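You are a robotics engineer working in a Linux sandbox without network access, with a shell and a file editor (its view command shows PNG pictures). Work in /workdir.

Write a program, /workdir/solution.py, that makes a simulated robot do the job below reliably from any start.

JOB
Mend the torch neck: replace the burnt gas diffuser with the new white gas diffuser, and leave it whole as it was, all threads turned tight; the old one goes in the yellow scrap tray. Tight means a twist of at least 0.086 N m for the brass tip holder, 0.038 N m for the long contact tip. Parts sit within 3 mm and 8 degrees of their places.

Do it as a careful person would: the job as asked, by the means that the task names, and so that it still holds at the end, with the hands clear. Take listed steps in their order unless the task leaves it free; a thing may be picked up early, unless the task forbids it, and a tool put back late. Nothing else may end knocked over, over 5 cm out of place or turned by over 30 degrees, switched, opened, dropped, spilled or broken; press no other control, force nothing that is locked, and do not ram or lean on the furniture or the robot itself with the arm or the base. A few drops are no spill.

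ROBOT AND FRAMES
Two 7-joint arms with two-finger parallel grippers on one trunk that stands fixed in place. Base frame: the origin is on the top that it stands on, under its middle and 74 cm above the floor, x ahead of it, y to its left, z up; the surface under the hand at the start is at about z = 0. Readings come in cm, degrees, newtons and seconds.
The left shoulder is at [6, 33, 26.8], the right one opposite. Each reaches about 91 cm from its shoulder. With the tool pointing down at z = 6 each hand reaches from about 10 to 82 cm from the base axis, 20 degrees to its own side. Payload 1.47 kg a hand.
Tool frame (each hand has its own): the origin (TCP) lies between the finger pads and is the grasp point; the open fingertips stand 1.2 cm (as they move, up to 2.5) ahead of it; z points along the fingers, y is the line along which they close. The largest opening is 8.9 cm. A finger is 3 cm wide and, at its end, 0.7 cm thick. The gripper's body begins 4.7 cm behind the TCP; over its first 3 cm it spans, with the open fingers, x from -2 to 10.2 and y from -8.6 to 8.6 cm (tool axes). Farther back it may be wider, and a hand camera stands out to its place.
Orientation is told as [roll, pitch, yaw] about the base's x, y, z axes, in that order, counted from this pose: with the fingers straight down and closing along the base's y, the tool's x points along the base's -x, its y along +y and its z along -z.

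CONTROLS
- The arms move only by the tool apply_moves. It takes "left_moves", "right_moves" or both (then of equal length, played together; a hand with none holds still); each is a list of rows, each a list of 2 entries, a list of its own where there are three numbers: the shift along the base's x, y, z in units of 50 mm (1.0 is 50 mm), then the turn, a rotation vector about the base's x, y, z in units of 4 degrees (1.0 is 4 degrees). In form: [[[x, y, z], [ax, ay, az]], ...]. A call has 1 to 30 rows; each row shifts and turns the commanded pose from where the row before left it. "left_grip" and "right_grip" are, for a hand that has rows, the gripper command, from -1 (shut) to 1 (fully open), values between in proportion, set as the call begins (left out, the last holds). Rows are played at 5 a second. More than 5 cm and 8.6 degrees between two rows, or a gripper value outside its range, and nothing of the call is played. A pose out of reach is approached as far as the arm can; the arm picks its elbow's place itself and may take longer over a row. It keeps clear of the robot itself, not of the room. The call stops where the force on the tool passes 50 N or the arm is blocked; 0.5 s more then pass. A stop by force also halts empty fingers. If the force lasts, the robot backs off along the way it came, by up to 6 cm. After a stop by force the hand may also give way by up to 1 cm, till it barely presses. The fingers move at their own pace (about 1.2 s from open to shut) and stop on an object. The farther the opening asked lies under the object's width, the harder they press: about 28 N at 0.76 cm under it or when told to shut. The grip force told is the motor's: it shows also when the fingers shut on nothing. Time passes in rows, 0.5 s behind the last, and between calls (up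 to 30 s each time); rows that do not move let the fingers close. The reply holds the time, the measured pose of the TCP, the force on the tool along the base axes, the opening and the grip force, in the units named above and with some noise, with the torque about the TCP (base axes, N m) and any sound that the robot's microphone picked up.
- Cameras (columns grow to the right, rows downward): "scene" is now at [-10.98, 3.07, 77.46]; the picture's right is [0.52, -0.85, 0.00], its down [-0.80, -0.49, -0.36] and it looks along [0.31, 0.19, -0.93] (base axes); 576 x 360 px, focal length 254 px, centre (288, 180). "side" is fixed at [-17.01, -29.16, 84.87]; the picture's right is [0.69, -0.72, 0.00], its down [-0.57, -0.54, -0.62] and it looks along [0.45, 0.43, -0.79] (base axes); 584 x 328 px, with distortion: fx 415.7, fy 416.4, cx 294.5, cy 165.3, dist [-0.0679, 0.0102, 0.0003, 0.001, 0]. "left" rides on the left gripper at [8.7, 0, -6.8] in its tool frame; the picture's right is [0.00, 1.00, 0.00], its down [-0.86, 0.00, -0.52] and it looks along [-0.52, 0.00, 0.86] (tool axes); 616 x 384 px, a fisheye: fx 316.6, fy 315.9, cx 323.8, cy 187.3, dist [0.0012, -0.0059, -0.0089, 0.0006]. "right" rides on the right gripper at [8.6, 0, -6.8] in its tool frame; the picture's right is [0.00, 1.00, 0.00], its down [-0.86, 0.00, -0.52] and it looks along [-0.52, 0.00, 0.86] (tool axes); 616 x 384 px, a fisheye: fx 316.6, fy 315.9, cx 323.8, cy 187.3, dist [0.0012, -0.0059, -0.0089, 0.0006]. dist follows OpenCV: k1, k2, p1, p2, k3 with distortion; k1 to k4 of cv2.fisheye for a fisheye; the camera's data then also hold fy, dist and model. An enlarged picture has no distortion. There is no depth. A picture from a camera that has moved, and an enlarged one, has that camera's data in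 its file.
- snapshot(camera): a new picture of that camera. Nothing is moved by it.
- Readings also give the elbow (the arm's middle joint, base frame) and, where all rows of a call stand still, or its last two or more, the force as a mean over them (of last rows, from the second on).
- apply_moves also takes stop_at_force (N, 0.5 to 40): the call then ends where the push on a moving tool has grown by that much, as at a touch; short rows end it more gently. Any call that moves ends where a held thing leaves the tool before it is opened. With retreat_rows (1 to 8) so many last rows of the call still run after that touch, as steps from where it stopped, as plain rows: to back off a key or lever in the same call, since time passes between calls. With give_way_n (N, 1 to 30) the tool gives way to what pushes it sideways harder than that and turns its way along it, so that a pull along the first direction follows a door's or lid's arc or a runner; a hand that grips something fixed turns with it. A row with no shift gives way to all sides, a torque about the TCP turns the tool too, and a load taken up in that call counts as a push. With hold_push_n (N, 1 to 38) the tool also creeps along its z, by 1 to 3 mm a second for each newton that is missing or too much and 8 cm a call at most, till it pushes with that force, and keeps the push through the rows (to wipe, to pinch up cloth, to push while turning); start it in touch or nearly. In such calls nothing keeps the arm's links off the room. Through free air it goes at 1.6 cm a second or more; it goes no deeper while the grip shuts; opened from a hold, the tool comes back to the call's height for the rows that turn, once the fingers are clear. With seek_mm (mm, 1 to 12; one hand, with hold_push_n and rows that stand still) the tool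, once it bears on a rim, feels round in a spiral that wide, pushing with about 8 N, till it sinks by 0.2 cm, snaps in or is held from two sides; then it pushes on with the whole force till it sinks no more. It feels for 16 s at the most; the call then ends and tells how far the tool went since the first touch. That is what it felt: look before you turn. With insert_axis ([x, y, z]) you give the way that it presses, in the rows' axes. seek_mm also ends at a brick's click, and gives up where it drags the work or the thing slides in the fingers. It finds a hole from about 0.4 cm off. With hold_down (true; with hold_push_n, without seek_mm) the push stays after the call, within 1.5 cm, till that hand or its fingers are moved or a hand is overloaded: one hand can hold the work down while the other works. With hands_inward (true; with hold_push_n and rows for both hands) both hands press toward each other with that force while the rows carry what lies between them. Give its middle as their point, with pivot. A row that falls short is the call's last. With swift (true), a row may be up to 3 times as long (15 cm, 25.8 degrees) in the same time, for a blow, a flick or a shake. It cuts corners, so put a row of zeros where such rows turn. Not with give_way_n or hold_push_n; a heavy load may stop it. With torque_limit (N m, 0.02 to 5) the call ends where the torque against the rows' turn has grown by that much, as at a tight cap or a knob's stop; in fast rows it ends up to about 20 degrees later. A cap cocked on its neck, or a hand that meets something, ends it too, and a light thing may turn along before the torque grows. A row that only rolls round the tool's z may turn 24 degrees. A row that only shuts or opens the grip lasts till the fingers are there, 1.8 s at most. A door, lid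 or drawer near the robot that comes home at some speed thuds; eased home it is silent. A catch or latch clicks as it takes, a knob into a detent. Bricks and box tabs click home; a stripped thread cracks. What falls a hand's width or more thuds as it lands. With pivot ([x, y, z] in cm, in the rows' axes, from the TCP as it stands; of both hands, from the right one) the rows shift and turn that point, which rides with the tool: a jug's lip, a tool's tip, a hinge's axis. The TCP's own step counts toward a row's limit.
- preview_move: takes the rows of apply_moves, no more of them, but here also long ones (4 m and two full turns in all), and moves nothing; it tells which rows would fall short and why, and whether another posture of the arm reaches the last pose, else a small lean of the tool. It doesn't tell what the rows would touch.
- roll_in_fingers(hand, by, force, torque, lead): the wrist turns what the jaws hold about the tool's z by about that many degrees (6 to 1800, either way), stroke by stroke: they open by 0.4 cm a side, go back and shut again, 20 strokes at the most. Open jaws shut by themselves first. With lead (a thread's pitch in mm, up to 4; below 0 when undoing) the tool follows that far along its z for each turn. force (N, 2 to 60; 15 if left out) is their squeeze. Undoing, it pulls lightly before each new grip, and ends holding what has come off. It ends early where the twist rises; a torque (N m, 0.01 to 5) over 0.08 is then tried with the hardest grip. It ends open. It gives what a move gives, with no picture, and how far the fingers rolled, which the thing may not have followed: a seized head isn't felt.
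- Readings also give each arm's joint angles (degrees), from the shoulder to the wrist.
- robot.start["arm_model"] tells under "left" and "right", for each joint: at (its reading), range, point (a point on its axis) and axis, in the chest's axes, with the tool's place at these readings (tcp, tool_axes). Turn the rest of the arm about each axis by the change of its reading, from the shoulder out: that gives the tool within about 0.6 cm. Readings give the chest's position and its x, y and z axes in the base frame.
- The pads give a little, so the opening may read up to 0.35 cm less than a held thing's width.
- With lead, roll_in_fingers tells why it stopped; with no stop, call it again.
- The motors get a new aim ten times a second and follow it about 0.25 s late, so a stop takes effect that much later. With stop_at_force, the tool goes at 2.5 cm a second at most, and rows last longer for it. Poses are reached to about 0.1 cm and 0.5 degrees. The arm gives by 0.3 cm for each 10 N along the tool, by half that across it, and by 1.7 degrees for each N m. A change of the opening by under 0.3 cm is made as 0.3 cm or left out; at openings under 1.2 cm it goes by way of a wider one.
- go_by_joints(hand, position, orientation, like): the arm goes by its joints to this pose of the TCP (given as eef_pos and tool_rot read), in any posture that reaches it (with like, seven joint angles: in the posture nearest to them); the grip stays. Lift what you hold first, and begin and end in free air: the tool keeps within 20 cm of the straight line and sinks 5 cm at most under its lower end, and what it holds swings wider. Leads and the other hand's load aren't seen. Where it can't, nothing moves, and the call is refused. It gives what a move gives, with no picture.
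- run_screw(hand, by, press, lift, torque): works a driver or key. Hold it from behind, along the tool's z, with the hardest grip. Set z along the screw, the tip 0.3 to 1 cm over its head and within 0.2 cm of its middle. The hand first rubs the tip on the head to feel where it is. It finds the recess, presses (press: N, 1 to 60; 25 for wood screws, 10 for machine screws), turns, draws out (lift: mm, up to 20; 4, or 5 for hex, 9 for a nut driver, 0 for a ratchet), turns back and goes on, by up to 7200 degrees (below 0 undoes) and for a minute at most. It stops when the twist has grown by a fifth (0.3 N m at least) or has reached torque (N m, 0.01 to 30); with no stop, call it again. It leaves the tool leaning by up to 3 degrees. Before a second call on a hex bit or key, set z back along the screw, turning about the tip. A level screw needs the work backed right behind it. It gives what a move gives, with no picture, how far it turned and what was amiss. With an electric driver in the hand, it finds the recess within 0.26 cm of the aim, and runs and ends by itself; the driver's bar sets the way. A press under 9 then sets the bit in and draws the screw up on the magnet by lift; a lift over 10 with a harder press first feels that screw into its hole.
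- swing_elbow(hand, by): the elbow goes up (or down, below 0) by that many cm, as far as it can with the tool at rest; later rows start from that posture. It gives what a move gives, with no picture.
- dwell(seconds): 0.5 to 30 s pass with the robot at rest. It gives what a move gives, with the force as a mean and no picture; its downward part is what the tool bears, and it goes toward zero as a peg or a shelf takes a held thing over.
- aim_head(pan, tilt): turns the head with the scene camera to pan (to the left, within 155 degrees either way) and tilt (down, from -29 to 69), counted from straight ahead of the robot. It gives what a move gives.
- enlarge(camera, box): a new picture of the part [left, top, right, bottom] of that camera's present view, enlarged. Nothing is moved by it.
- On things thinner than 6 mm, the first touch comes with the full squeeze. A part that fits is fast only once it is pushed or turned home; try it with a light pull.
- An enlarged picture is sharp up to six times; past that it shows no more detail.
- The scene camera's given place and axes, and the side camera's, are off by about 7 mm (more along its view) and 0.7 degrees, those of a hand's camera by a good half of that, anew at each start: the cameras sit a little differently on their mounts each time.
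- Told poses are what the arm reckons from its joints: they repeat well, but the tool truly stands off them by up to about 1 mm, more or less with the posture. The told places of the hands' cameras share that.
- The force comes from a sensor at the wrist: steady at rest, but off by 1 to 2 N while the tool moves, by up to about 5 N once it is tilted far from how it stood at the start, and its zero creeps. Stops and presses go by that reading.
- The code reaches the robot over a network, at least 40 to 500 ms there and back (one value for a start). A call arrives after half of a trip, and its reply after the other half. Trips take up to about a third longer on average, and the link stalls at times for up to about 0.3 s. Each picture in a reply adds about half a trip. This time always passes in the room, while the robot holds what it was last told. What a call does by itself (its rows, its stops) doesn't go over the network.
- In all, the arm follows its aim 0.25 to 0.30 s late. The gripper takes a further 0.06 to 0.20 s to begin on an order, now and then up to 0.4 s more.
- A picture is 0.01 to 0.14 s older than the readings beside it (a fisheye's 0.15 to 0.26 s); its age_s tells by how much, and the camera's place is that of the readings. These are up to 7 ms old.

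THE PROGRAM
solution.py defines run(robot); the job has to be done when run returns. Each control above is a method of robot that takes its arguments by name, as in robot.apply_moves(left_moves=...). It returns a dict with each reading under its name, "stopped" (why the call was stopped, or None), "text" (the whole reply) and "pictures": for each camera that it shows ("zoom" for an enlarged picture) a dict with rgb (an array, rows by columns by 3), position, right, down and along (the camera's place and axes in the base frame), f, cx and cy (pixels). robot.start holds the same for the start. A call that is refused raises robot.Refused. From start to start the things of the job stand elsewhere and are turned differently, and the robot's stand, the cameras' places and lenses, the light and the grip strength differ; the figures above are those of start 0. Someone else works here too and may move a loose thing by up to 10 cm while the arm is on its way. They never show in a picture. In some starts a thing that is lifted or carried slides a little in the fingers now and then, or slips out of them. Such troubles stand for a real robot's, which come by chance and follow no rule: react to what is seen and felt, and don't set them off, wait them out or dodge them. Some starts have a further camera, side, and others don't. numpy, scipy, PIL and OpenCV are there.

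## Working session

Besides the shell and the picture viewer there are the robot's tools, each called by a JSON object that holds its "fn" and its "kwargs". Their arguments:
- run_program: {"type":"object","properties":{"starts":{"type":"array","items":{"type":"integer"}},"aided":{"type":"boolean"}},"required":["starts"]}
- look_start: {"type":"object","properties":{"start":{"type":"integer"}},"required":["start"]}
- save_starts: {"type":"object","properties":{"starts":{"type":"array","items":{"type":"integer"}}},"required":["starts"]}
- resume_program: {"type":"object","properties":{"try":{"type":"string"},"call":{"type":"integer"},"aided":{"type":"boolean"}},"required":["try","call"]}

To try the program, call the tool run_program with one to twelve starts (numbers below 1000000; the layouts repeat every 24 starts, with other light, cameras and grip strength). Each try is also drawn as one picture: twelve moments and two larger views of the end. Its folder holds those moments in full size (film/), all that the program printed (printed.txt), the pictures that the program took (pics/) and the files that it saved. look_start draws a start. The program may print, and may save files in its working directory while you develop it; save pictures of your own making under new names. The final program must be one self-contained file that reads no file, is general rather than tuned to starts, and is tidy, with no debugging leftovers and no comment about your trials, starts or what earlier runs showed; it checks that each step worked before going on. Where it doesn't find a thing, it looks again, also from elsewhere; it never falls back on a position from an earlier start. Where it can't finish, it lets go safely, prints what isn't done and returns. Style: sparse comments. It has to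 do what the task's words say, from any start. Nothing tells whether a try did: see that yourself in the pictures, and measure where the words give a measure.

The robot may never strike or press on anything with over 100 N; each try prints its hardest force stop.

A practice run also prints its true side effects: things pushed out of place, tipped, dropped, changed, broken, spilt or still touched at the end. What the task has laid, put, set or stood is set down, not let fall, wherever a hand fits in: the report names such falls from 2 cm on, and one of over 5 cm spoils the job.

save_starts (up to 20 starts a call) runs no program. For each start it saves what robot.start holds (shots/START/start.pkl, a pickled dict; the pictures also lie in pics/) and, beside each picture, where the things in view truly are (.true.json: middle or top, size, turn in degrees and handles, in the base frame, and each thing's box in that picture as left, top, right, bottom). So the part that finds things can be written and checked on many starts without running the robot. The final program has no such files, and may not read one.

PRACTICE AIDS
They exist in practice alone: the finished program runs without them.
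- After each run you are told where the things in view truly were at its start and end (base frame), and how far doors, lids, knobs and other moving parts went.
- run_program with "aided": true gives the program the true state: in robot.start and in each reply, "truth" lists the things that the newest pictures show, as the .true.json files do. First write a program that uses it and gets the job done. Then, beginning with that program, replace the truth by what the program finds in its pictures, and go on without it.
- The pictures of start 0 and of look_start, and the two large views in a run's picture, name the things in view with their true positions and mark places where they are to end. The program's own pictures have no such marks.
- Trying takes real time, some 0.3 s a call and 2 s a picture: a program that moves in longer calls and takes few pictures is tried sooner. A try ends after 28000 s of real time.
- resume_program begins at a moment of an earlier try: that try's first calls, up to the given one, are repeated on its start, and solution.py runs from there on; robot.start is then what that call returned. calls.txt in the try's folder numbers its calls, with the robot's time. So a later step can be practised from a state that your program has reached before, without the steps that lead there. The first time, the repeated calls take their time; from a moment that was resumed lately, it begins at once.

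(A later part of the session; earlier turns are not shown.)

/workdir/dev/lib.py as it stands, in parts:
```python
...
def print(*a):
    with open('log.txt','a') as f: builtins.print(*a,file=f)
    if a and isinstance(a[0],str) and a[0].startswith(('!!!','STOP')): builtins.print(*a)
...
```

```bash
cd /workdir; cat > dev/s1_vision.py <<'E'
"""Replace the burnt gas diffuser of a torch neck. Lengths in cm, angles in degrees."""
import re
from collections import namedtuple

import cv2
import numpy as np
from scipy.optimize import least_squares
from scipy.spatial.transform import Rotation as Rot

UP = np.array([0.0, 0.0, 1.0])

# A round part's place: the middle of its lower end, and the way to its upper end.
Pose = namedtuple("Pose", "foot axis")


class Shape:
    """A body of revolution. wall, bore and rims (its sharp edges) are (radius, height) pairs."""

    def __init__(self, name, wall, bore, rims, blank=(0, 0)):
        self.name, self.rims, self.blank = name, rims, blank
        self.wall, self.bore = np.array(wall, float), np.array(bore, float)
        self.radius, self.length = self.wall.max(0)

    def middle(self, pose):
        return pose.foot + pose.axis * self.length / 2

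    def at(self, middle, axis):
        return Pose(middle - axis * self.length / 2, axis)

    def outline(self, pose, eye, step=0.12):
        """Points and tangents of the edges that are seen from eye."""
        gap = eye - pose.foot
        high = gap @ pose.axis
        out = gap - high * pose.axis
        far = np.linalg.norm(out)
        frame = np.array([out / far, np.cross(pose.axis, out / far), pose.axis])
        points, tangents = [], []
        for r, h in self.rims:
            t = np.linspace(0, 2 * np.pi, max(12, int(2 * np.pi * r / step)), endpoint=False)
            points.append(np.c_[r * np.cos(t), r * np.sin(t), h + 0 * t])
            tangents.append(np.c_[-np.sin(t), np.cos(t), 0 * t])
        for (r0, h0), (r1, h1) in zip(self.wall, self.wall[1:]):
            if h1 - h0 < 0.2 or self.blank[0] < (h0 + h1) / 2 < self.blank[1]:
                continue
            slope = (r1 - r0) / (h1 - h0)
            c = (r0 + slope * (high - h0)) / far
            if abs(c) < 0.9:
                h = np.arange(h0 + step / 2, h1, step)
                r = r0 + slope * (h - h0)
                for s in (np.sqrt(1 - c * c), -np.sqrt(1 - c * c)):
                    points.append(np.c_[r * c, r * s, h])
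                    tangents.append(np.tile([slope * c, slope * s, 1], (len(h), 1)))
        points, tangents = np.vstack(points), np.vstack(tangents)
        sight = unit(np.array([far, 0, high]) - points)
        q = points[:, None] + np.geomspace(0.05, self.length + 2, 40)[:, None] * sight[:, None]
        r, h = np.hypot(q[..., 0], q[..., 1]), q[..., 2]
        solid = ((h > 0.01) & (h < self.length - 0.01)
                 & (r < np.interp(h, self.wall[:, 1], self.wall[:, 0]) - 0.01)
                 & (r > np.interp(h, self.bore[:, 1], self.bore[:, 0]) + 0.01))
        seen = ~solid.any(1)
        return pose.foot + points[seen] @ frame, tangents[seen] @ frame


def sleeve(name, length, bore):
    wall = [(0.94, 0), (1, 0.06), (1, length - 0.06), (0.94, length)]
    return Shape(name, wall, [(bore, 0), (bore, length)], wall + [(bore, 0.04), (bore, length - 0.04)])


NOZZLE = Shape("nozzle", [(1.4, 0), (1.4, 5.8), (1.08, 8)], [(1.15, 0), (1.15, 5.8), (0.85, 8)],
               [(1.4, 0), (1.15, 0), (1.08, 8), (0.85, 8)])
HOLDER = Shape("tip holder",
               [(0.77, 0), (0.77, 0.95), (0.67, 0.96), (0.67, 1.54), (0.6, 1.6), (0.5, 1.61), (0.5, 3.2), (0.25, 4)],
               [(-1, 0), (-1, 4)], [(0.67, 1.54), (0.6, 1.6), (0.25, 4)], blank=(0, 0.95))
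WASHER = sleeve("washer", 0.6, 0.54)
OLD = sleeve("burnt diffuser", 2.0, 0.54)
NEW = sleeve("new diffuser", 2.0, 0.54)


def unit(v):
    v = np.asarray(v, float)
    return v / np.linalg.norm(v, axis=-1, keepdims=True)


class View:
    """A picture with its camera. mount corrects the camera's told place and axes."""

    def __init__(self, picture, mount):
        self.picture, self.rgb = picture, picture["rgb"]
        self.size = np.array(self.rgb.shape[1::-1])
        self.focal = np.array([picture["f"], picture.get("fy", picture["f"])])
        self.centre = np.array([picture["cx"], picture["cy"]])
        self.bend = picture["dist"] if picture.get("model") == "fisheye" else None
        u, _, vt = np.linalg.svd(np.array([picture[k] for k in ("right", "down", "along")], float))
        self.told_axes = u @ vt
        self.remount(mount)
        self.tone = cv2.GaussianBlur(np.sqrt(self.rgb.astype(np.float32) + 8) * 16, (0, 0), 1.2)
        self.grain = float(np.median(np.linalg.norm(np.diff(self.tone[::4], axis=1), axis=2)))

    def remount(self, mount):
        self.origin = self.picture["position"] + mount[:3] @ self.told_axes
        self.axes = Rot.from_rotvec(mount[3:]).as_matrix() @ self.told_axes

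    def _bent(self, angle):
        return angle * (1 + sum(k * angle ** (2 * i + 2) for i, k in enumerate(self.bend)))

    def project(self, points):
        q = (np.asarray(points, float) - self.origin) @ self.axes.T
        if self.bend is None:
            return self.centre + self.focal * q[..., :2] / np.maximum(q[..., 2:], 1e-3)
        r = np.linalg.norm(q[..., :2], axis=-1, keepdims=True) + 1e-9
        return self.centre + self.focal * q[..., :2] / r * self._bent(np.minimum(np.arctan2(r, q[..., 2:]), 1.3))

    def on_level(self, pixels, z):
        q = (np.asarray(pixels, float) - self.centre) / self.focal
        if self.bend is not None:
            r = np.linalg.norm(q, axis=-1, keepdims=True) + 1e-9
            angle = r
            for _ in range(6):
                angle = np.minimum(angle + r - self._bent(angle), 1.3)
            q = q / r * np.tan(angle)
        ray = np.concatenate([q, np.ones_like(q[..., :1])], -1) @ self.axes
        return self.origin + ray * (z - self.origin[2]) / ray[..., 2:]

    def shows(self, pixels, margin=3):
        return ((pixels > margin) & (pixels < self.size - margin)).all(-1)

    def scale(self, point):
        """Pixels to a centimetre at that point."""
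        return self.focal[0] / ((point - self.origin) @ self.axes[2])

    def sample(self, image, pixels):
        pixels = pixels.astype(np.float32)
        return cv2.remap(image, pixels[..., 0], pixels[..., 1], cv2.INTER_LINEAR, borderMode=cv2.BORDER_REPLICATE)

    def trace(self, shape, pose, step=0.12, keep=None):
        """The shape's edges here: points, their pixels and the normals in the picture."""
        points, tangents = shape.outline(pose, self.origin, step)
        pixels = self.project(points)
        along = unit(self.project(points + 0.01 * tangents) - pixels + 1e-9)
        use = self.shows(pixels) & (True if keep is None else keep(points))
        return points[use], pixels[use], along[use, ::-1] * [1, -1]

    def nearest_edges(self, pixels, normals, reach):
        """How far along each normal an edge lies, and how clear it is (0 to 1)."""
        steps = np.arange(-np.ceil(2 * reach) - 2, np.ceil(2 * reach) + 3)
        line = pixels[:, None] + steps[:, None] * normals[:, None]
        side = 1.5 * normals[:, None, ::-1] * [1, -1]
        tone = sum(self.sample(self.tone, line + k * side) for k in (-1, 0, 1)) / 3
        slope = np.linalg.norm(np.gradient(tone, axis=1), axis=2)
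        before, here, after = slope[:, :-2], slope[:, 1:-1], slope[:, 2:]
        clear = np.clip(here / (4 * self.grain + 0.8) - 0.5, 0, 1) * (here > before) * (here >= after)
        best = (clear * here ** 0.3 * np.exp(-0.5 * (steps[1:-1] / reach) ** 2)).argmax(1)
        a, b, c, clear = (m[np.arange(len(best)), best] for m in (before, here, after, clear))
        return steps[1:-1][best] + np.clip(0.5 * (a - c) / (a - 2 * b + c - 1e-9), -0.5, 0.5), clear


def refine(views, shape, pose, slack, frame=np.eye(3), keep=None, rough=0.12):
    """Fit a pose to the edges in the views; gives it with the share of its outline that is found.

    slack is how far the pose may be off along (cm) and about (degrees) the columns of frame.
    """
    free = np.kron(np.eye(2), frame) * np.r_[slack[:3], np.radians(slack[3:])]
    spent = np.zeros(6)
    for width in list(np.geomspace(rough, 0.02, 7)) + [0.015, 0.015]:
        middle, rows, gaps, hits = shape.middle(pose), [np.eye(6)], [-spent], []
        for view in views:
            points, pixels, normals = view.trace(shape, pose, keep=keep)
            if len(points) < 12:
                return pose, 0.0
            scale = view.scale(middle)
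            reach = max(1.5, width * scale)
            gap, clear = view.nearest_edges(pixels, normals, reach)
            grad = np.stack([((view.project(points + 1e-3 * e) - pixels) * normals).sum(1) / 1e-3
                             for e in np.eye(3)], 1)
            weight = np.sqrt(clear / (1 + (gap / (0.7 * reach)) ** 2) ** 2) / (2 * reach)
            rows.append(np.c_[grad, np.cross(points - middle, grad)] @ free * weight[:, None])
            gaps.append(gap * weight)
            hits.append(clear * (np.abs(gap) < max(1.2, 0.02 * scale)))
        change = np.linalg.lstsq(np.vstack(rows), np.concatenate(gaps), rcond=None)[0]
        spent += change
        move = free @ change
        pose = shape.at(middle + move[:3], Rot.from_rotvec(move[3:]).apply(pose.axis))
    return pose, float(np.concatenate(hits).mean())


def slide(view, shape, poses, reach, keep=None):
    """Shift each pose sideways by up to reach to where its outline suits best; best first."""
    shrink = min(1.0, 22 / view.scale(shape.middle(poses[0])))
    small = cv2.resize(view.tone, None, fx=shrink, fy=shrink, interpolation=cv2.INTER_AREA)
    dx, dy = (cv2.Sobel(small, cv2.CV_32F, i, 1 - i, scale=1 / 8) for i in (1, 0))
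    xx, xy, yy = (dx * dx).sum(2), (dx * dy).sum(2), (dy * dy).sum(2)
    strength, heading = np.sqrt(xx + yy), 0.5 * np.arctan2(2 * xy, xx - yy)
    strength = strength / (strength + 5 + 3 * view.grain)
    span = int(reach * shrink * view.scale(shape.middle(poses[0]))) + 1
    fields = [np.pad(cv2.GaussianBlur(strength * (np.cos(heading - k * np.pi / 12) ** 8 - 0.2), (0, 0), 0.8), span + 1)
              for k in range(12)]
    found = []
    for pose in poses:
        _, pixels, normals = view.trace(shape, pose, 0.2, keep)
        if len(pixels) < 12:
            continue
        bins = np.round(np.arctan2(normals[:, 1], normals[:, 0]) * 12 / np.pi).astype(int) % 12
        corners = np.round((pixels + 0.5) * shrink + 0.5).astype(int)
        score = sum(fields[k][v:v + 2 * span + 1, u:u + 2 * span + 1] for k, (u, v) in zip(bins, corners))
        v, u = np.unravel_index(score.argmax(), score.shape)
        middle = shape.middle(pose)
        there = view.on_level(view.project(middle) + (np.array([u, v]) - span) / shrink, middle[2])
        found.append((score[v, u] / len(pixels) ** 0.8, shape.at(there, pose.axis)))
    return [pose for _, pose in sorted(found, key=lambda item: -item[0])]
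E
cat > dev/dbg.py <<'E'
import numpy as np, cv2
from PIL import Image
np.set_printoptions(precision=3,suppress=True,linewidth=160)
def draw(v,items,txt='',keep=None):
    im=v.rgb.copy()
    for sh,po in items:
        _,px,n=v.trace(sh,po,keep=keep)
        for p in px: cv2.circle(im,(int(round(p[0]*16)),int(round(p[1]*16))),20,(255,0,255),-1,cv2.LINE_AA,4)
    cv2.putText(im,txt,(4,22),0,.7,(255,0,0),2); return im
def sheet(ims,cols,f='/workdir/v/a.png',sc=1):
    ims=[cv2.resize(i,None,fx=sc,fy=sc,interpolation=cv2.INTER_AREA) for i in ims]
    h=max(i.shape[0] for i in ims); w=max(i.shape[1] for i in ims); W=np.zeros((h*((len(ims)+cols-1)//cols),w*cols,3),'u1')
    for k,i in enumerate(ims): W[k//cols*h:k//cols*h+i.shape[0],k%cols*w:k%cols*w+i.shape[1]]=i
    Image.fromarray(W).save(f)
E
cat > dev/t2.py <<'E'
import sys; sys.path.insert(0,'dev')
from s1_vision import *
from dbg import *
import pickle,time
MOUTH=Shape('mouth',[(1.08,0),(1.08,.05)],[(.85,0),(.85,.05)],[(1.08,.05),(.85,.05)])
FIX={}; ims=[]
for s in (1,9,16):
    D=pickle.load(open(f'runs/015_start{s}/data.pkl','rb'))
    S=np.array([t for t in D[12]['truth'] if t['name']=='push-on nozzle'][0]['centre']); S[2]=14.5
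    for h in('left','right'):
        V=[];M=[]
        for d in D:
            if d['tag']!='cal' or d['hand']!=h: continue
            v=View(d['cam'],np.zeros(6)); t=time.time()
            p=slide(v,MOUTH,[Pose(S-[0,0,.05],UP)],1.5)
            if not p: print('none'); continue
            p,q=refine([v],MOUTH,p[0],[1,1,1,0,0,0])
            print(s,h,np.round(d['last'][h+'_eef_pos']-S,1),d['last'][h+'_tool_rot'],p.foot+[0,0,.05]-S,round(q,2),round(v.grain,2),round(time.time()-t,2))
            if q>.7: V.append(v); M.append((v.axes@(p.foot+[0,0,.05]-v.origin)))
        for sel,name in((range(len(V)),'all'),):
            def res(x):
                out=[]
                for i in sel:
                    v=V[i]; v.remount(x[:6]); e=v.origin+M[i]@v.axes-[x[6],x[7],14.5]; e=v.axes@e; r=unit(M[i]); out.append(e-.7*r*(e@r))
                return np.r_[np.concatenate(out)/.02,x[:3]/.4,x[3:6]/.008]
            R=least_squares(res,[0]*6+list(S[:2])); x=R.x
            print('   ',s,h,x[:3],np.degrees(x[3:6]),x[6:8]-S[:2],'res',np.linalg.norm(R.fun[:-6].reshape(-1,3),axis=1)*.02)
            FIX[s,h]=x
pickle.dump(FIX,open('dev/fix.pkl','wb'))
E
python3 dev/t2.py
```

```text
1 left [-0.   0.1 14. ] [0.0, 0.0, 0.1] [-0.013  0.014  0.422] 1.0 0.45 0.03
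1 left [3. 6. 6.] [0.0, 0.0, 0.1] [ 0.03  -0.052  0.38 ] 1.0 0.54 0.02
1 left [ 3.  -6.   5.9] [0.0, 0.0, -0.3] [-0.004 -0.043  0.453] 1.0 0.49 0.02
1 left [ 0.  -0.1  3.5] [0.0, 0.1, 0.2] [-0.005 -0.056  0.45 ] 1.0 0.5 0.02
1 left [0.1 0.1 3.5] [0.0, -0.1, 90.0] [0.128 0.064 0.424] 1.0 0.49 0.02
1 left [0.1 0.1 3.5] [0.0, -0.2, 178.6] [-0.007  0.172  0.396] 1.0 0.5 0.02
1 left [-0.  0. 14.] [0.0, 0.2, 179.1] [0.08  0.138 0.431] 1.0 0.45 0.03
1 left [-0.  -0.1 14. ] [-0.3, 0.2, 90.4] [0.08  0.022 0.452] 1.0 0.46 0.03
1 left [5.  0.1 3.4] [0.2, 0.1, -0.2] [ 0.007 -0.068  0.437] 0.95 0.5 0.02
1 left [-2.   0.   2.5] [0.1, -0.3, 0.2] [ 0.047 -0.05   0.408] 0.97 0.52 0.02
    1 left [ 0.183 -0.259  0.375] [0.192 0.309 0.023] [0.021 0.066] res [0.012 0.01  0.006 0.012 0.006 0.018 0.019 0.009 0.011 0.014]
1 right [-0.1  0.1 13.9] [0.0, 0.0, 0.1] [ 0.055 -0.39   0.116] 1.0 0.25 0.03
1 right [3. 6. 6.] [0.1, 0.0, -0.3] [-0.006 -0.447  0.075] 1.0 0.34 0.02
1 right [ 3. -6.  6.] [0.0, 0.0, -0.3] [-0.005 -0.438  0.169] 1.0 0.27 0.02
1 right [-0.   0.   3.5] [0.0, 0.0, 0.2] [-0.008 -0.45   0.13 ] 1.0 0.26 0.02
1 right [-0.   0.   3.5] [-0.2, 0.0, -90.0] [-0.355 -0.066  0.123] 0.95 0.37 0.02
1 right [ 0.  -0.   3.5] [-0.1, 0.0, -178.9] [0.05  0.289 0.094] 1.0 0.29 0.02
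1 right [-0.  0. 14.] [0.1, -0.1, -178.9] [0.053 0.216 0.052] 1.0 0.24 0.03
1 right [ 0.  0. 14.] [0.2, 0.0, -90.4] [-0.257 -0.087  0.126] 1.0 0.35 0.03
1 right [5.  0.1 3.5] [-0.3, 0.0, 0.1] [ 0.005 -0.464  0.096] 1.0 0.27 0.02
1 right [-2.  -0.1  2.5] [0.3, 0.2, 0.0] [-0.022 -0.475  0.113] 0.98 0.27 0.02
    1 right [0.442 0.01  0.118] [-0.162  0.331  0.24 ] [ 0.041 -0.089] res [0.023 0.008 0.017 0.015 0.027 0.011 0.035 0.014 0.004 0.02 ]
9 left [ 0.1  0.  14. ] [0.0, 0.0, 0.0] [ 0.369 -0.017 -0.214] 1.0 0.31 0.03
9 left [3. 6. 6.] [0.0, 0.0, 0.0] [ 0.391  0.018 -0.235] 1.0 0.36 0.02
9 left [ 3. -6.  6.] [0.0, 0.0, 0.0] [ 0.384  0.006 -0.266] 1.0 0.3 0.02
9 left [ 0.  -0.1  3.5] [0.0, 0.0, 0.0] [ 0.387  0.044 -0.26 ] 1.0 0.33 0.02
9 left [0.  0.1 3.5] [0.1, 0.0, 89.8] [-0.073  0.386 -0.297] 1.0 0.38 0.02
9 left [ 0.1 -0.1  3.5] [-0.3, 0.1, 179.1] [-0.455 -0.05  -0.314] 1.0 0.34 0.02
9 left [-0.   0.1 14. ] [0.1, -0.2, 179.1] [-0.404 -0.027 -0.285] 1.0 0.32 0.03
9 left [-0.1 -0.1 14. ] [-0.1, 0.2, 90.0] [-0.019  0.338 -0.219] 1.0 0.34 0.03
9 left [5.  0.1 3.4] [0.2, 0.0, 0.1] [ 0.383  0.022 -0.233] 0.98 0.34 0.01
9 left [-2.   0.   2.5] [-0.2, 0.1, 0.0] [ 0.394  0.03  -0.265] 0.98 0.37 0.02
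    9 left [-0.088 -0.224 -0.43 ] [ 0.072 -0.179 -0.14 ] [-0.01  -0.022] res [0.019 0.001 0.009 0.016 0.022 0.025 0.008 0.017 0.009 0.003]
9 right [ 0.  -0.1 13.9] [0.0, 0.0, 0.0] [0.025 0.064 0.017] 1.0 0.21 0.03
9 right [3. 6. 6.] [0.0, 0.0, 0.0] [-0.025  0.041 -0.028] 1.0 0.28 0.02
9 right [ 3.  -5.9  6. ] [0.0, 0.0, 0.0] [0.08  0.073 0.006] 1.0 0.2 0.02
9 right [ 0.  -0.1  3.5] [0.0, 0.0, 0.0] [ 0.03   0.014 -0.035] 1.0 0.23 0.02
9 right [0.  0.1 3.5] [-0.1, 0.1, -90.0] [ 0.103 -0.121  0.005] 1.0 0.32 0.02
9 right [0.  0.1 3.6] [0.1, 0.0, -179.0] [-0.027 -0.225 -0.03 ] 1.0 0.25 0.02
9 right [ 0.1 -0.  14. ] [0.1, 0.0, -179.0] [ 0.01  -0.223 -0.024] 1.0 0.21 0.03
9 right [ 0. -0. 14.] [0.1, 0.1, -89.9] [ 0.159 -0.132  0.002] 1.0 0.27 0.03
9 right [ 5.  -0.   3.5] [-0.3, 0.0, -0.3] [0.019 0.095 0.   ] 1.0 0.23 0.02
9 right [-2.  -0.   2.5] [0.2, -0.1, 0.2] [ 0.048 -0.023 -0.016] 0.98 0.25 0.02
    9 right [-0.175 -0.008 -0.009] [-0.009 -0.166  0.6  ] [ 0.008 -0.097] res [0.017 0.014 0.016 0.02  0.023 0.017 0.03  0.02  0.025 0.021]
16 left [ 0.  0. 14.] [0.0, 0.0, 0.1] [ 0.162 -0.499  0.486] 1.0 0.38 0.03
16 left [3. 6. 6.] [0.0, 0.0, 0.1] [ 0.087 -0.483  0.433] 1.0 0.45 0.02
16 left [ 2.9 -6.   6. ] [-0.1, 0.0, -0.3] [ 0.14  -0.513  0.438] 1.0 0.39 0.02
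16 left [ 0.1 -0.   3.5] [0.0, 0.0, 0.2] [ 0.076 -0.512  0.45 ] 1.0 0.41 0.02
16 left [ 0.  -0.   3.5] [0.1, 0.0, 89.7] [0.537 0.067 0.438] 1.0 0.44 0.02
16 left [0.1 0.  3.5] [-0.3, 0.0, 179.2] [-0.04   0.53   0.422] 1.0 0.42 0.02
16 left [-0. -0. 14.] [-0.1, 0.2, 179.2] [-0.102  0.488  0.451] 1.0 0.38 0.03
16 left [ 0. -0. 14.] [0.1, 0.0, 89.7] [0.535 0.099 0.484] 1.0 0.42 0.03
16 left [ 5.  -0.   3.5] [0.0, -0.4, 0.3] [ 0.086 -0.494  0.43 ] 0.94 0.42 0.01
16 left [-1.9  0.   2.5] [-0.1, 0.3, 0.0] [ 0.102 -0.517  0.436] 0.99 0.45 0.02
    16 left [ 0.495 -0.199  0.325] [-0.382 -0.04   0.226] [ 0.031 -0.001] res [0.019 0.011 0.014 0.013 0.009 0.02  0.012 0.021 0.008 0.011]
16 right [-0.  0. 14.] [0.0, 0.0, 0.0] [ 0.009 -0.298  0.392] 1.0 0.45 0.03
16 right [3. 6. 6.] [0.0, 0.0, 0.0] [ 0.017 -0.314  0.333] 1.0 0.54 0.02
16 right [ 3.  -5.9  6. ] [0.0, 0.0, 0.0] [-0.003 -0.337  0.334] 1.0 0.46 0.02
16 right [-0.  -0.   3.6] [0.0, 0.0, 0.0] [-0.011 -0.3    0.352] 1.0 0.52 0.02
16 right [-0.  -0.   3.5] [0.0, -0.1, -90.0] [-0.156  0.091  0.33 ] 0.97 0.59 0.02
16 right [ 0.  -0.   3.5] [0.3, 0.1, -179.0] [0.252 0.249 0.292] 1.0 0.5 0.02
16 right [-0.  -0.1 14. ] [-0.3, -0.1, -178.9] [0.256 0.223 0.309] 1.0 0.44 0.03
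16 right [-0.   0.1 14. ] [0.0, 0.2, -90.0] [-0.117  0.087  0.33 ] 1.0 0.55 0.03
16 right [5.  0.  3.5] [0.2, 0.1, -0.2] [-0.014 -0.326  0.361] 0.97 0.48 0.02
16 right [-2.  -0.   2.5] [0.2, 0.1, 0.2] [ 0.01  -0.328  0.353] 0.99 0.58 0.02
    16 right [ 0.319 -0.033  0.358] [-0.096  0.15  -0.037] [ 0.145 -0.038] res [0.019 0.005 0.018 0.022 0.017 0.017 0.011 0.006 0.013 0.016]
```

```bash
cd /workdir; cat > dev/t3.py <<'E'
import sys; sys.path.insert(0,'dev')
from s1_vision import *
from dbg import *
import pickle,time
FIX=pickle.load(open('dev/fix.pkl','rb'))
s=int(sys.argv[1])
D=pickle.load(open(f'runs/015_start{s}/data.pkl','rb'))
ims=[]
def V(i): return View(D[i]['cam'],FIX[s,D[i]['hand']][:6])
def tr(i,n):
    t=[t for t in D[i]['truth'] if n in t['name']][0]; return np.array([*t['centre'][:2],t['foot_top_z'][0]])
for i,sh,n in ((47,NOZZLE,'push-on'),(48,HOLDER,'tip holder'),(49,WASHER,'washer'),(50,OLD,'burnt'),(23,NOZZLE,'push-on'),(24,NOZZLE,'push-on'),(28,HOLDER,'tip holder'),(34,HOLDER,'tip holder'),(36,WASHER,'washer'),(38,OLD,'burnt'),(27,NOZZLE,'push-on'),(37,OLD,'burnt')):
    v=V(i); f=tr(i,n); t=time.time()
    p=slide(v,sh,[Pose(f,UP)],.6)[0]
    p,q=refine([v],sh,p,[.5,.5,.02,0,0,0])
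    print(i,sh.name,p.foot-f,round(q,2),round(time.time()-t,2))
    ims.append(draw(v,[(sh,p)],f'{i} {q:.2f}'))
sheet(ims,4,sc=.8)
E
python3 dev/t3.py 9
```

```text
47 nozzle [ 0.115  0.013 -0.004] 0.61 0.06
48 tip holder [-0.026  0.059  0.002] 0.86 0.02
49 washer [-0.036 -0.008 -0.003] 0.71 0.03
50 burnt diffuser [ 0.017  0.018 -0.004] 0.73 0.03
23 nozzle [ 0.02  -0.114 -0.004] 0.67 0.05
24 nozzle [ 0.034 -0.102 -0.005] 0.63 0.05
28 tip holder [ 0.018 -0.031  0.002] 0.89 0.04
34 tip holder [-0.125 -0.139 -0.004] 0.87 0.03
36 washer [-0.041 -0.123 -0.006] 0.65 0.03
38 burnt diffuser [-0.055 -0.133 -0.004] 0.44 0.03
27 nozzle [-0.019 -0.123  0.001] 0.47 0.05
37 burnt diffuser [ 0.044 -0.061 -0.001] 0.65 0.04
```

View /workdir/v/a.png

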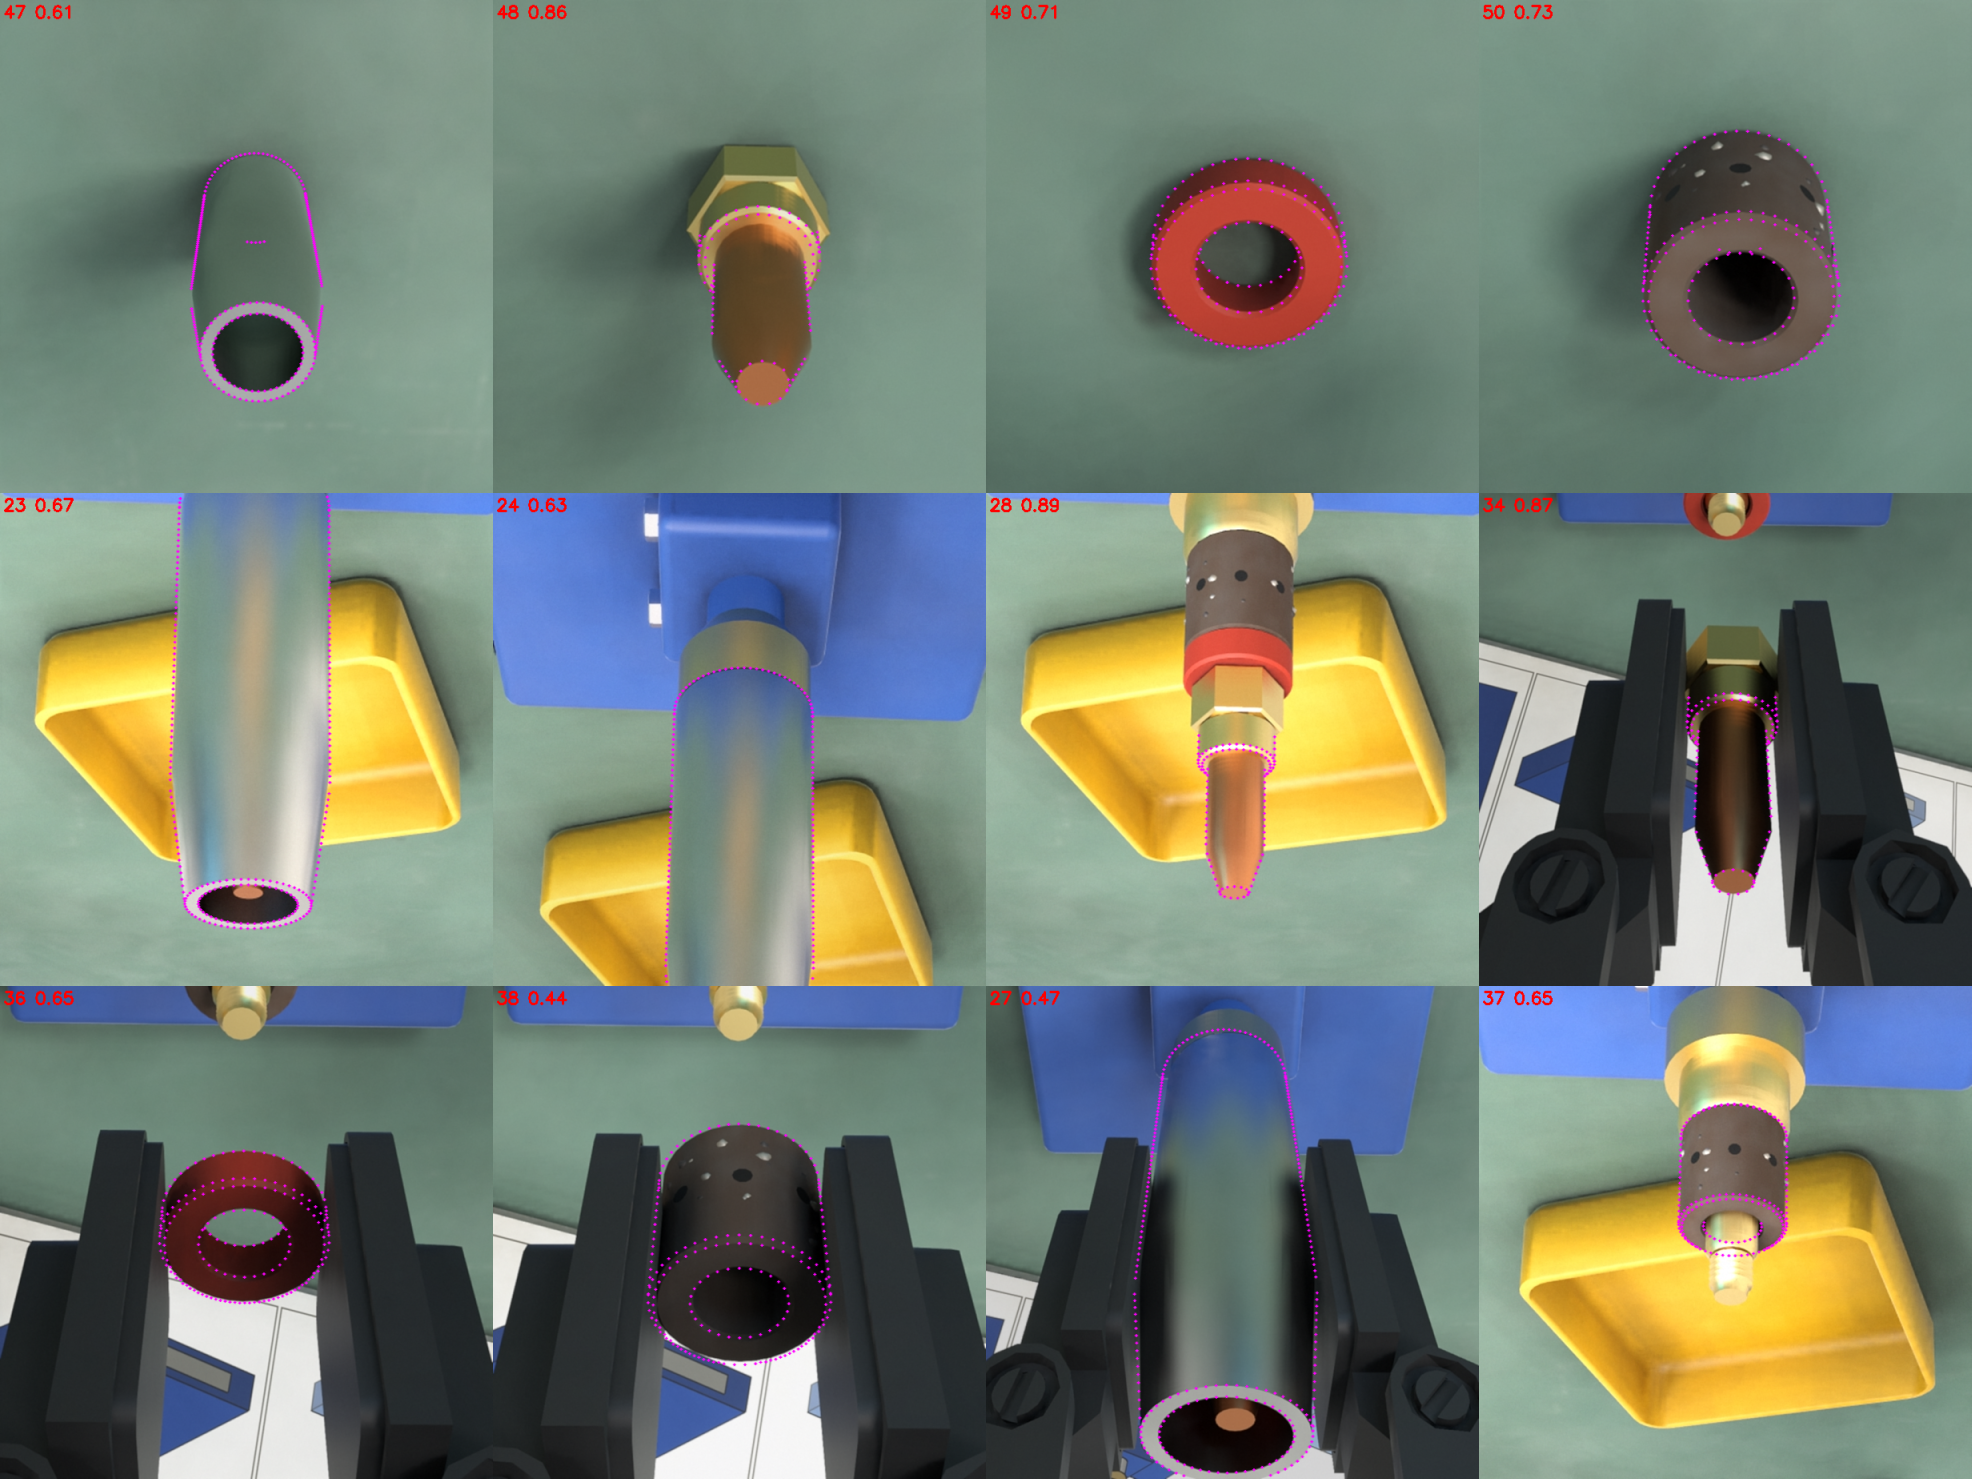

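```bash
cd /workdir; cat > dev/t4.py <<'E'
import sys; sys.path.insert(0,'dev')
from s1_vision import *
from dbg import *
import pickle,time
FIX=pickle.load(open('dev/fix.pkl','rb'))
DD={s:pickle.load(open(f'runs/015_start{s}/data.pkl','rb')) for s in(1,9,16)}
def tr(d,n):
    if n=='stem':
        t=[t for t in d['truth'] if 'neck stand' in t['name']][0]; return np.array([*t['centre'][:2],5.5])
    t=[t for t in d['truth'] if n in t['name']][0]; return np.array([*t['centre'][:2],t['foot_top_z'][0]])
def mk_sleeve(r,c,b,cb,L):
    w=[(r-c,0),(r,c),(r,L-c),(r-c,L)]
    return Shape('s',w,[(b,0),(b,L)],w+[(b,cb),(b,L-cb),(b+cb,L)])
def mk_noz(r,h,rt,bt): return Shape('n',[(r,0),(r,h),(rt,8)],[(1.1,0),(1.1,h),(bt,8)],[(r,0),(rt,8),(bt,8)])
def mk_hol(r,h,c,rt,ht,re_,L): return Shape('h',[(.77,0),(.77,.95),(r,.96),(r,h-c),(r-c,h),(rt,h+.01),(rt,ht),(re_,L)],[(-1,0),(-1,4)],[(r,h-c),(r-c,h),(re_,L)],blank=(0,.95))
def mk_stem(r0,h0,r1,h1,r2,h2,r3,r4,h4): return Shape('st',[(r0,0),(r0,h0),(r1,h0+.01),(r1,h1),(r2,h1+.01),(r2,h2),(r3,h2+.01),(r3,h4-.2),(r4,h4)],[(-1,0),(-1,6)],[(r0,h0),(r1,h1),(r4,h4)],blank=(4.85,5.5))
jobs={'washer':(mk_sleeve,[.975,.05,.52,.05,.6],'washer',(49,36,35)),
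'old':(mk_sleeve,[.975,.05,.52,.05,2.],'burnt',(50,38,37)),
'noz':(mk_noz,[1.38,5.8,1.08,.85],'push-on',(47,23,24,25,27,12,13,14,18,19)),
'hol':(mk_hol,[.67,1.6,.06,.5,3.2,.25,4.],'tip holder',(48,28,29,34,32)),
'stem':(mk_stem,[1.35,1.,1.05,2.2,.48,4.8,.4,.27,5.6],'stem',(39,40))}
for name in sys.argv[1:]:
    mk,x,n,idx=jobs[name]; x=np.array(x,float)
    items=[]
    for s,D in DD.items():
        for i in idx:
            v=View(D[i]['cam'],FIX[s,D[i]['hand']][:6]); f=tr(D[i],n)
            p=slide(v,mk(*x),[Pose(f,UP)],.4)[0]; items.append([v,p,f])
    def score(x,upd=False):
        sh=mk(*x); tot=0
        for it in items:
            v,p,f=it
            p,q=refine([v],sh,Pose(np.array([*p.foot[:2],f[2]]),UP),[.3,.3,.01,0,0,0],rough=.04)
            if upd: it[1]=p
            pts,px,nn=v.trace(sh,p); g,c=v.nearest_edges(px,nn,2); tot+=np.mean(c*np.exp(-.5*(g/1.)**2))
        return tot/len(items)
    best=score(x,True); print(name,best)
    for st in(.02,.01,.01,.005):
        for k in range(len(x)):
            for sg in(1,-1):
                while True:
                    y=x.copy(); y[k]+=sg*st*(4 if x[k]>3 and st>.015 else 1); b=score(y)
                    if b>best+1e-4 and y[k]>0: x,best=y,b
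                    else: break
        best=score(x,True); print(name,x,round(best,3),flush=True)
    if name=='stem': sheet([draw(v,[(mk(*x),p)]) for v,p,f in items[:3]],3)
E
(python3 dev/t4.py washer old hol > v/o1.txt &  python3 dev/t4.py noz stem > v/o2.txt; wait); cat v/o1.txt v/o2.txt
```

```text
washer 0.6587733632718383
washer [0.975 0.05  0.54  0.05  0.6  ] 0.686
washer [0.975 0.05  0.53  0.05  0.6  ] 0.727
washer [0.975 0.05  0.53  0.05  0.6  ] 0.727
washer [0.975 0.05  0.53  0.05  0.6  ] 0.727
old 0.6284302725766446
old [0.975 0.05  0.54  0.05  2.   ] 0.645
old [0.975 0.05  0.53  0.05  2.01 ] 0.681
old [0.975 0.05  0.53  0.05  2.01 ] 0.681
old [0.975 0.05  0.53  0.05  2.01 ] 0.681
hol 0.6885977697295999
hol [0.69 1.58 0.06 0.5  3.2  0.25 4.  ] 0.792
hol [0.68 1.58 0.05 0.5  3.24 0.25 4.  ] 0.834
hol [0.68 1.58 0.05 0.5  3.24 0.25 4.  ] 0.834
hol [0.68  1.58  0.055 0.495 3.245 0.25  4.   ] 0.855
noz 0.745931224017768
noz [1.38 5.48 1.08 0.85] 0.801
noz [1.38 5.47 1.08 0.85] 0.803
noz [1.38 5.47 1.08 0.85] 0.802
noz [1.38  5.475 1.08  0.85 ] 0.803
stem 0.6783532678749019
stem [1.35 1.   1.05 2.2  0.48 4.72 0.4  0.31 5.6 ] 0.711
stem [1.35 1.   1.05 2.19 0.48 4.72 0.38 0.3  5.61] 0.732
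stem [1.35 1.   1.05 2.19 0.48 4.72 0.38 0.3  5.61] 0.732
stem [1.35 1.   1.05 2.19 0.48 4.72 0.38 0.3  5.61] 0.732
```

View /workdir/v/a.png

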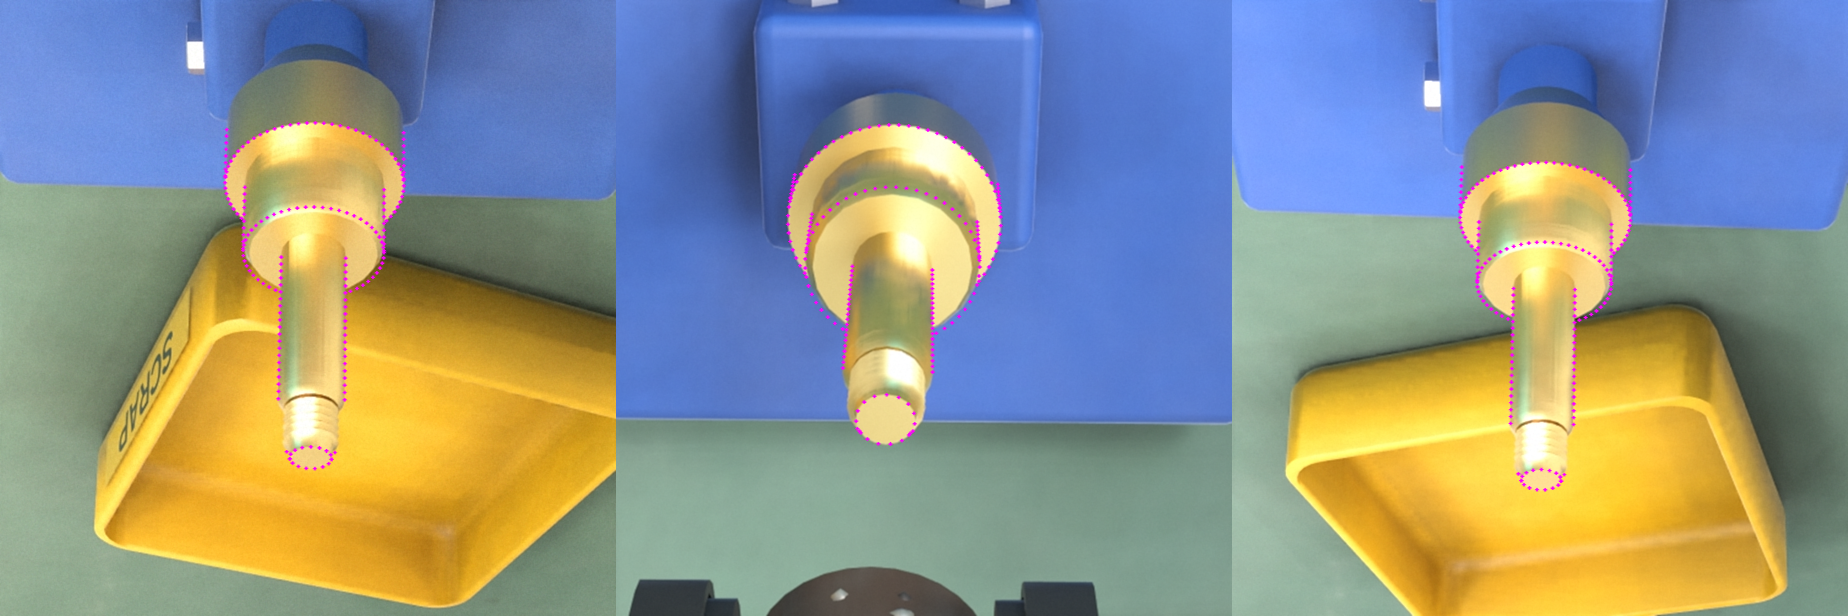

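```bash
cd /workdir; python3 - <<'E'
import pickle,numpy as np
for s in range(24):
    d=pickle.load(open(f'shots/{s}/start.pkl','rb'))
    print(s,np.round(d['left_eef_pos']),np.round(d['right_eef_pos']),round(d['right_joint angles'][6]),round(d['left_joint angles'][6]),end=' | ' if s%2==0 else '\n')
print(d.keys()); print(d['arm_model']['right'])
E
cat dev/e8.py; grep -h -i "tip" runs/01[0-2]_start[12]/log.txt | cut -c1-330 | grep -v "^    " | head -12
```

```text
0 [25. 68. 37.] [46. -0. 34.] -140 114 | 1 [38. 11. 41.] [ 36. -16.  43.] -137 -142
2 [39.  5. 30.] [ 35. -30.  40.] -140 -141 | 3 [40. 36. 43.] [46. -2. 35.] -141 -147
4 [38.  9. 34.] [ 34. -20.  41.] -137 -142 | 5 [33. 33. 41.] [53. -8. 36.] -148 -147
6 [37. 12. 42.] [ 36. -16.  39.] -136 -139 | 7 [37. 13. 35.] [ 33. -21.  41.] -138 -141
8 [36. 15. 42.] [ 39. -25.  33.] -140 -138 | 9 [37. 14. 38.] [ 33. -20.  40.] -138 -137
10 [32.  3. 38.] [ 33. -32.  37.] -142 -132 | 11 [39.  3. 30.] [ 33. -32.  38.] -140 -138
12 [37. 27. 34.] [38. -9. 35.] -141 -139 | 13 [37. 13. 41.] [ 39. -26.  35.] -139 -142
14 [38.  8. 34.] [ 36. -16.  40.] -136 -141 | 15 [38. 10. 34.] [ 33. -22.  38.] -137 -144
16 [37. 13. 34.] [ 35. -17.  37.] -136 -143 | 17 [38.  8. 38.] [ 44. -25.  34.] -137 -142
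18 [36. 14. 38.] [ 36. -16.  33.] -140 -138 | 19 [38. 11. 36.] [ 40. -24.  33.] -139 -141
20 [36. 14. 33.] [ 43. -26.  36.] -137 -141 | 21 [31. 24. 41.] [39. -4. 42.] -139 -136
22 [39.  5. 34.] [ 39. -40.  42.] 150 -140 | 23 [42. 42. 34.] [39. -1. 41.] -136 161
dict_keys(['stopped', 'text', 'time_s', 'left_eef_pos', 'left_tool_rot', 'left_contact_force', 'left_wrist_torque', 'left_grip_width', 'left_gripper_force', 'left_joint angles', 'left_elbow', 'right_eef_pos', 'right_tool_rot', 'right_contact_force', 'right_wrist_torque', 'right_grip_width', 'right_gripper_force', 'right_joint angles', 'right_elbow', 'chest position', 'chest axes', 'pictures', 'arm_model'])
{'at': [39.41, -1.24, 4.29, 87.46, 0.09, 93.81, -136.4], 'range': [[-175.0, 175.0], [-116.0, 118.0], [-175.0, 175.0], [-3.0, 181.0], [-175.0, 175.0], [-95.0, 178.0], [-175.0, 175.0]], 'point': [[6.0, -33.0, 0.0], [6.0, -33.0, 0.0], [5.51, -33.4, 29.3], [9.31, -29.78, 29.41], [33.64, -6.51, 39.4], [33.64, -6.51, 39.4], [39.13, -1.26, 29.69]], 'axis': [[0.0, 0.0, 1.0], [-0.6348, 0.7727, 0.0], [-0.0167, -0.0137, 0.9998], [-0.6908, 0.7231, -0.0016], [0.7214, 0.6893, 0.0658], [-0.6908, 0.723, 0.0], [-0.0005, -0.0005, -1.0]], 'slides': [False, False, False, False, False, False, False], 'tcp': [39.12, -1.27, 14.71], 'tool_axes': [[-1.0, -0.0017, 0.0005], [-0.0017, 1.0, -0.0005], [-0.0005, -0.0005, -1.0]]}
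H='right'
NAMES=dict(nozzle='push-on nozzle',holder='brass tip holder',washer='red insulating washer',old='burnt gas diffuser',new='white gas diffuser',tray='yellow scrap tray',board='spares board',stand='torch neck stand',tip='long contact tip')
class Stop(Exception): pass
def run(robot):
    try: run2(robot)
    except Stop as e: print('STOP',e)
def run2(robot):
    b=Bot(robot); known={}
    def upd(r):
        for t in r.get('truth') or []:
            for k,n in NAMES.items():
                if t['name']==n:
                    if k in('tray','board','stand') and k in known and np.linalg.norm(np.array(known[k]['centre'])-t['centre'])>0.15: print('!!! MOVED',k,known[k]['centre'],t['centre'],'t',b.last['time_s'])
                    known[k]=t
    def see():
        upd(robot.snapshot(camera=H))
    def c(k): return np.array(known[k]['centre'],float)
    def inhand(k,tag):
        see(); d=c(k)-b.pos(H)
        print('  inhand',k,tag,np.round(d,2),'tilt',known[k]['tilt'],'w',b.last[H+'_grip_width'],b.last[H+'_gripper_force'],'t',b.last['time_s'],'stop',(b.last['stopped'] or '')[:90],[x for x in b.last['text'].split('\n') if 'sound' in x or 'heard' in x])
        if b.last[H+'_grip_width']<0.5 or np.linalg.norm(d)>6:
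            robot.dwell(seconds=2); 
            p=b.pos(H); b.go(H,[p[0],p[1],25],grip=1); see(); print('!!! LOST',k,known[k]); raise Stop('lost '+k)
        return d
    upd(robot.start)
    p=b.pos('left'); b.go('left',[p[0],p[1],max(p[2],35)]); b.go('left',[25,58,35])
    p=b.pos(H); b.go(H,[p[0],p[1],max(p[2],35)]); b.go(H,[26,0,33]); see()
    S=c('stand'); S[2]=0
    def travel(xy,z=19):
        p=b.pos(H)
        if p[2]<z-0.3: b.go(H,[p[0],p[1],z])
        if not b.last['stopped']: b.go(H,[xy[0],xy[1],z],[0,0,0])
    def pick(k,tipz,w,z=19):
        p0=c(k); travel(p0,z); see()
        if np.linalg.norm(c(k)-p0)>0.15: print('!!! MOVED',k,p0,c(k)); travel(c(k),z)
        p0=c(k)
        foot=known[k]['foot_top_z'][0]
        b.go(H,[p0[0],p0[1],known[k]['foot_top_z'][1]+3.5],grip=g_of(w+1.4)); see()
        if np.linalg.norm(c(k)-p0)>0.15: print('!!! MOVED late',k,p0,c(k)); return pick(k,tipz,w,z)
        b.go(H,[p0[0],p0[1],foot+tipz+2.55],stop_at_force=5)
        b.go(H,[p0[0],p0[1],foot+tipz+2.55])
        b.rel(H,grip=-1)
        return inhand(k,'gripped')
    def place(k,xy,footz,above,z=19,push=None):
        p=b.pos(H); b.go(H,[p[0],p[1],z]); inhand(k,'lifted')
        travel(xy,z); d=inhand(k,'carried')
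        half=known[k]['size'][2]/2
        b.go(H,[xy[0]-d[0],xy[1],footz+half-d[2]+above]); d=inhand(k,'above')
        b.go(H,[xy[0]-d[0],xy[1],footz+half-d[2]+above])
        b.go(H,[xy[0]-d[0],xy[1],footz+half-d[2]-0.3],step=0.2,stop_at_force=push or 3); inhand(k,'down'); b.brief(H,'   ')
        print('  placed',k,known[k]['centre'],'want',xy[:2],footz+half)
    def letgo(w): b.rel(H,grip=g_of(w+1.4))
    T=c('tray')
    A=np.array([T[0]+8,min(T[1]-18,-36)]); A=np.array([32,-48.]); B=np.array([22,-47.]); B=np.array([30,-39.]); C=np.array([22,-39.])
    pick('nozzle',2.4,2.8,21); place('nozzle',A,0,1,23); letgo(2.8)
    travel(S,19); see()
    pick('holder',0.15,1.6)
    for i in range(4):
        b.note(robot.roll_in_fingers(hand=H,by=-1800,force=30,lead=-1.25)); b.brief(H,'undo')
        if b.last['stopped']: break
    inhand('holder','undone')
    place('holder',B,0,1); letgo(1.6)
    pick('washer',0.12,2.0); place('washer',C,0,1); letgo(2)
    pick('old',0.6,2.0); travel(c('tray')); see(); place('old',c('tray'),0.4,1); letgo(2)
    pick('new',0.6,2.0); place('new',S,7.7,3.8); letgo(2)
    pick('washer',0.12,2.0); place('washer',S,9.7,1.8); letgo(2)
    pick('holder',0.15,1.6); place('holder',S,10.7,0.8)
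    for i in range(3):
        b.note(robot.roll_in_fingers(hand=H,by=1800,force=20,lead=1.25)); b.brief(H,'screw')
        if b.last['stopped']: break
    see(); print(known['holder'])
    p=b.pos(H); b.go(H,[p[0],p[1],19])
    pick('nozzle',2.4,2.8); place('nozzle',S,6.5,8.3,23,push=25); letgo(2.8)
    p=b.pos(H); b.go(H,[p[0],p[1],23]); see()
    print('END',{k:(t['centre'],t['tilt']) for k,t in known.items()})
```

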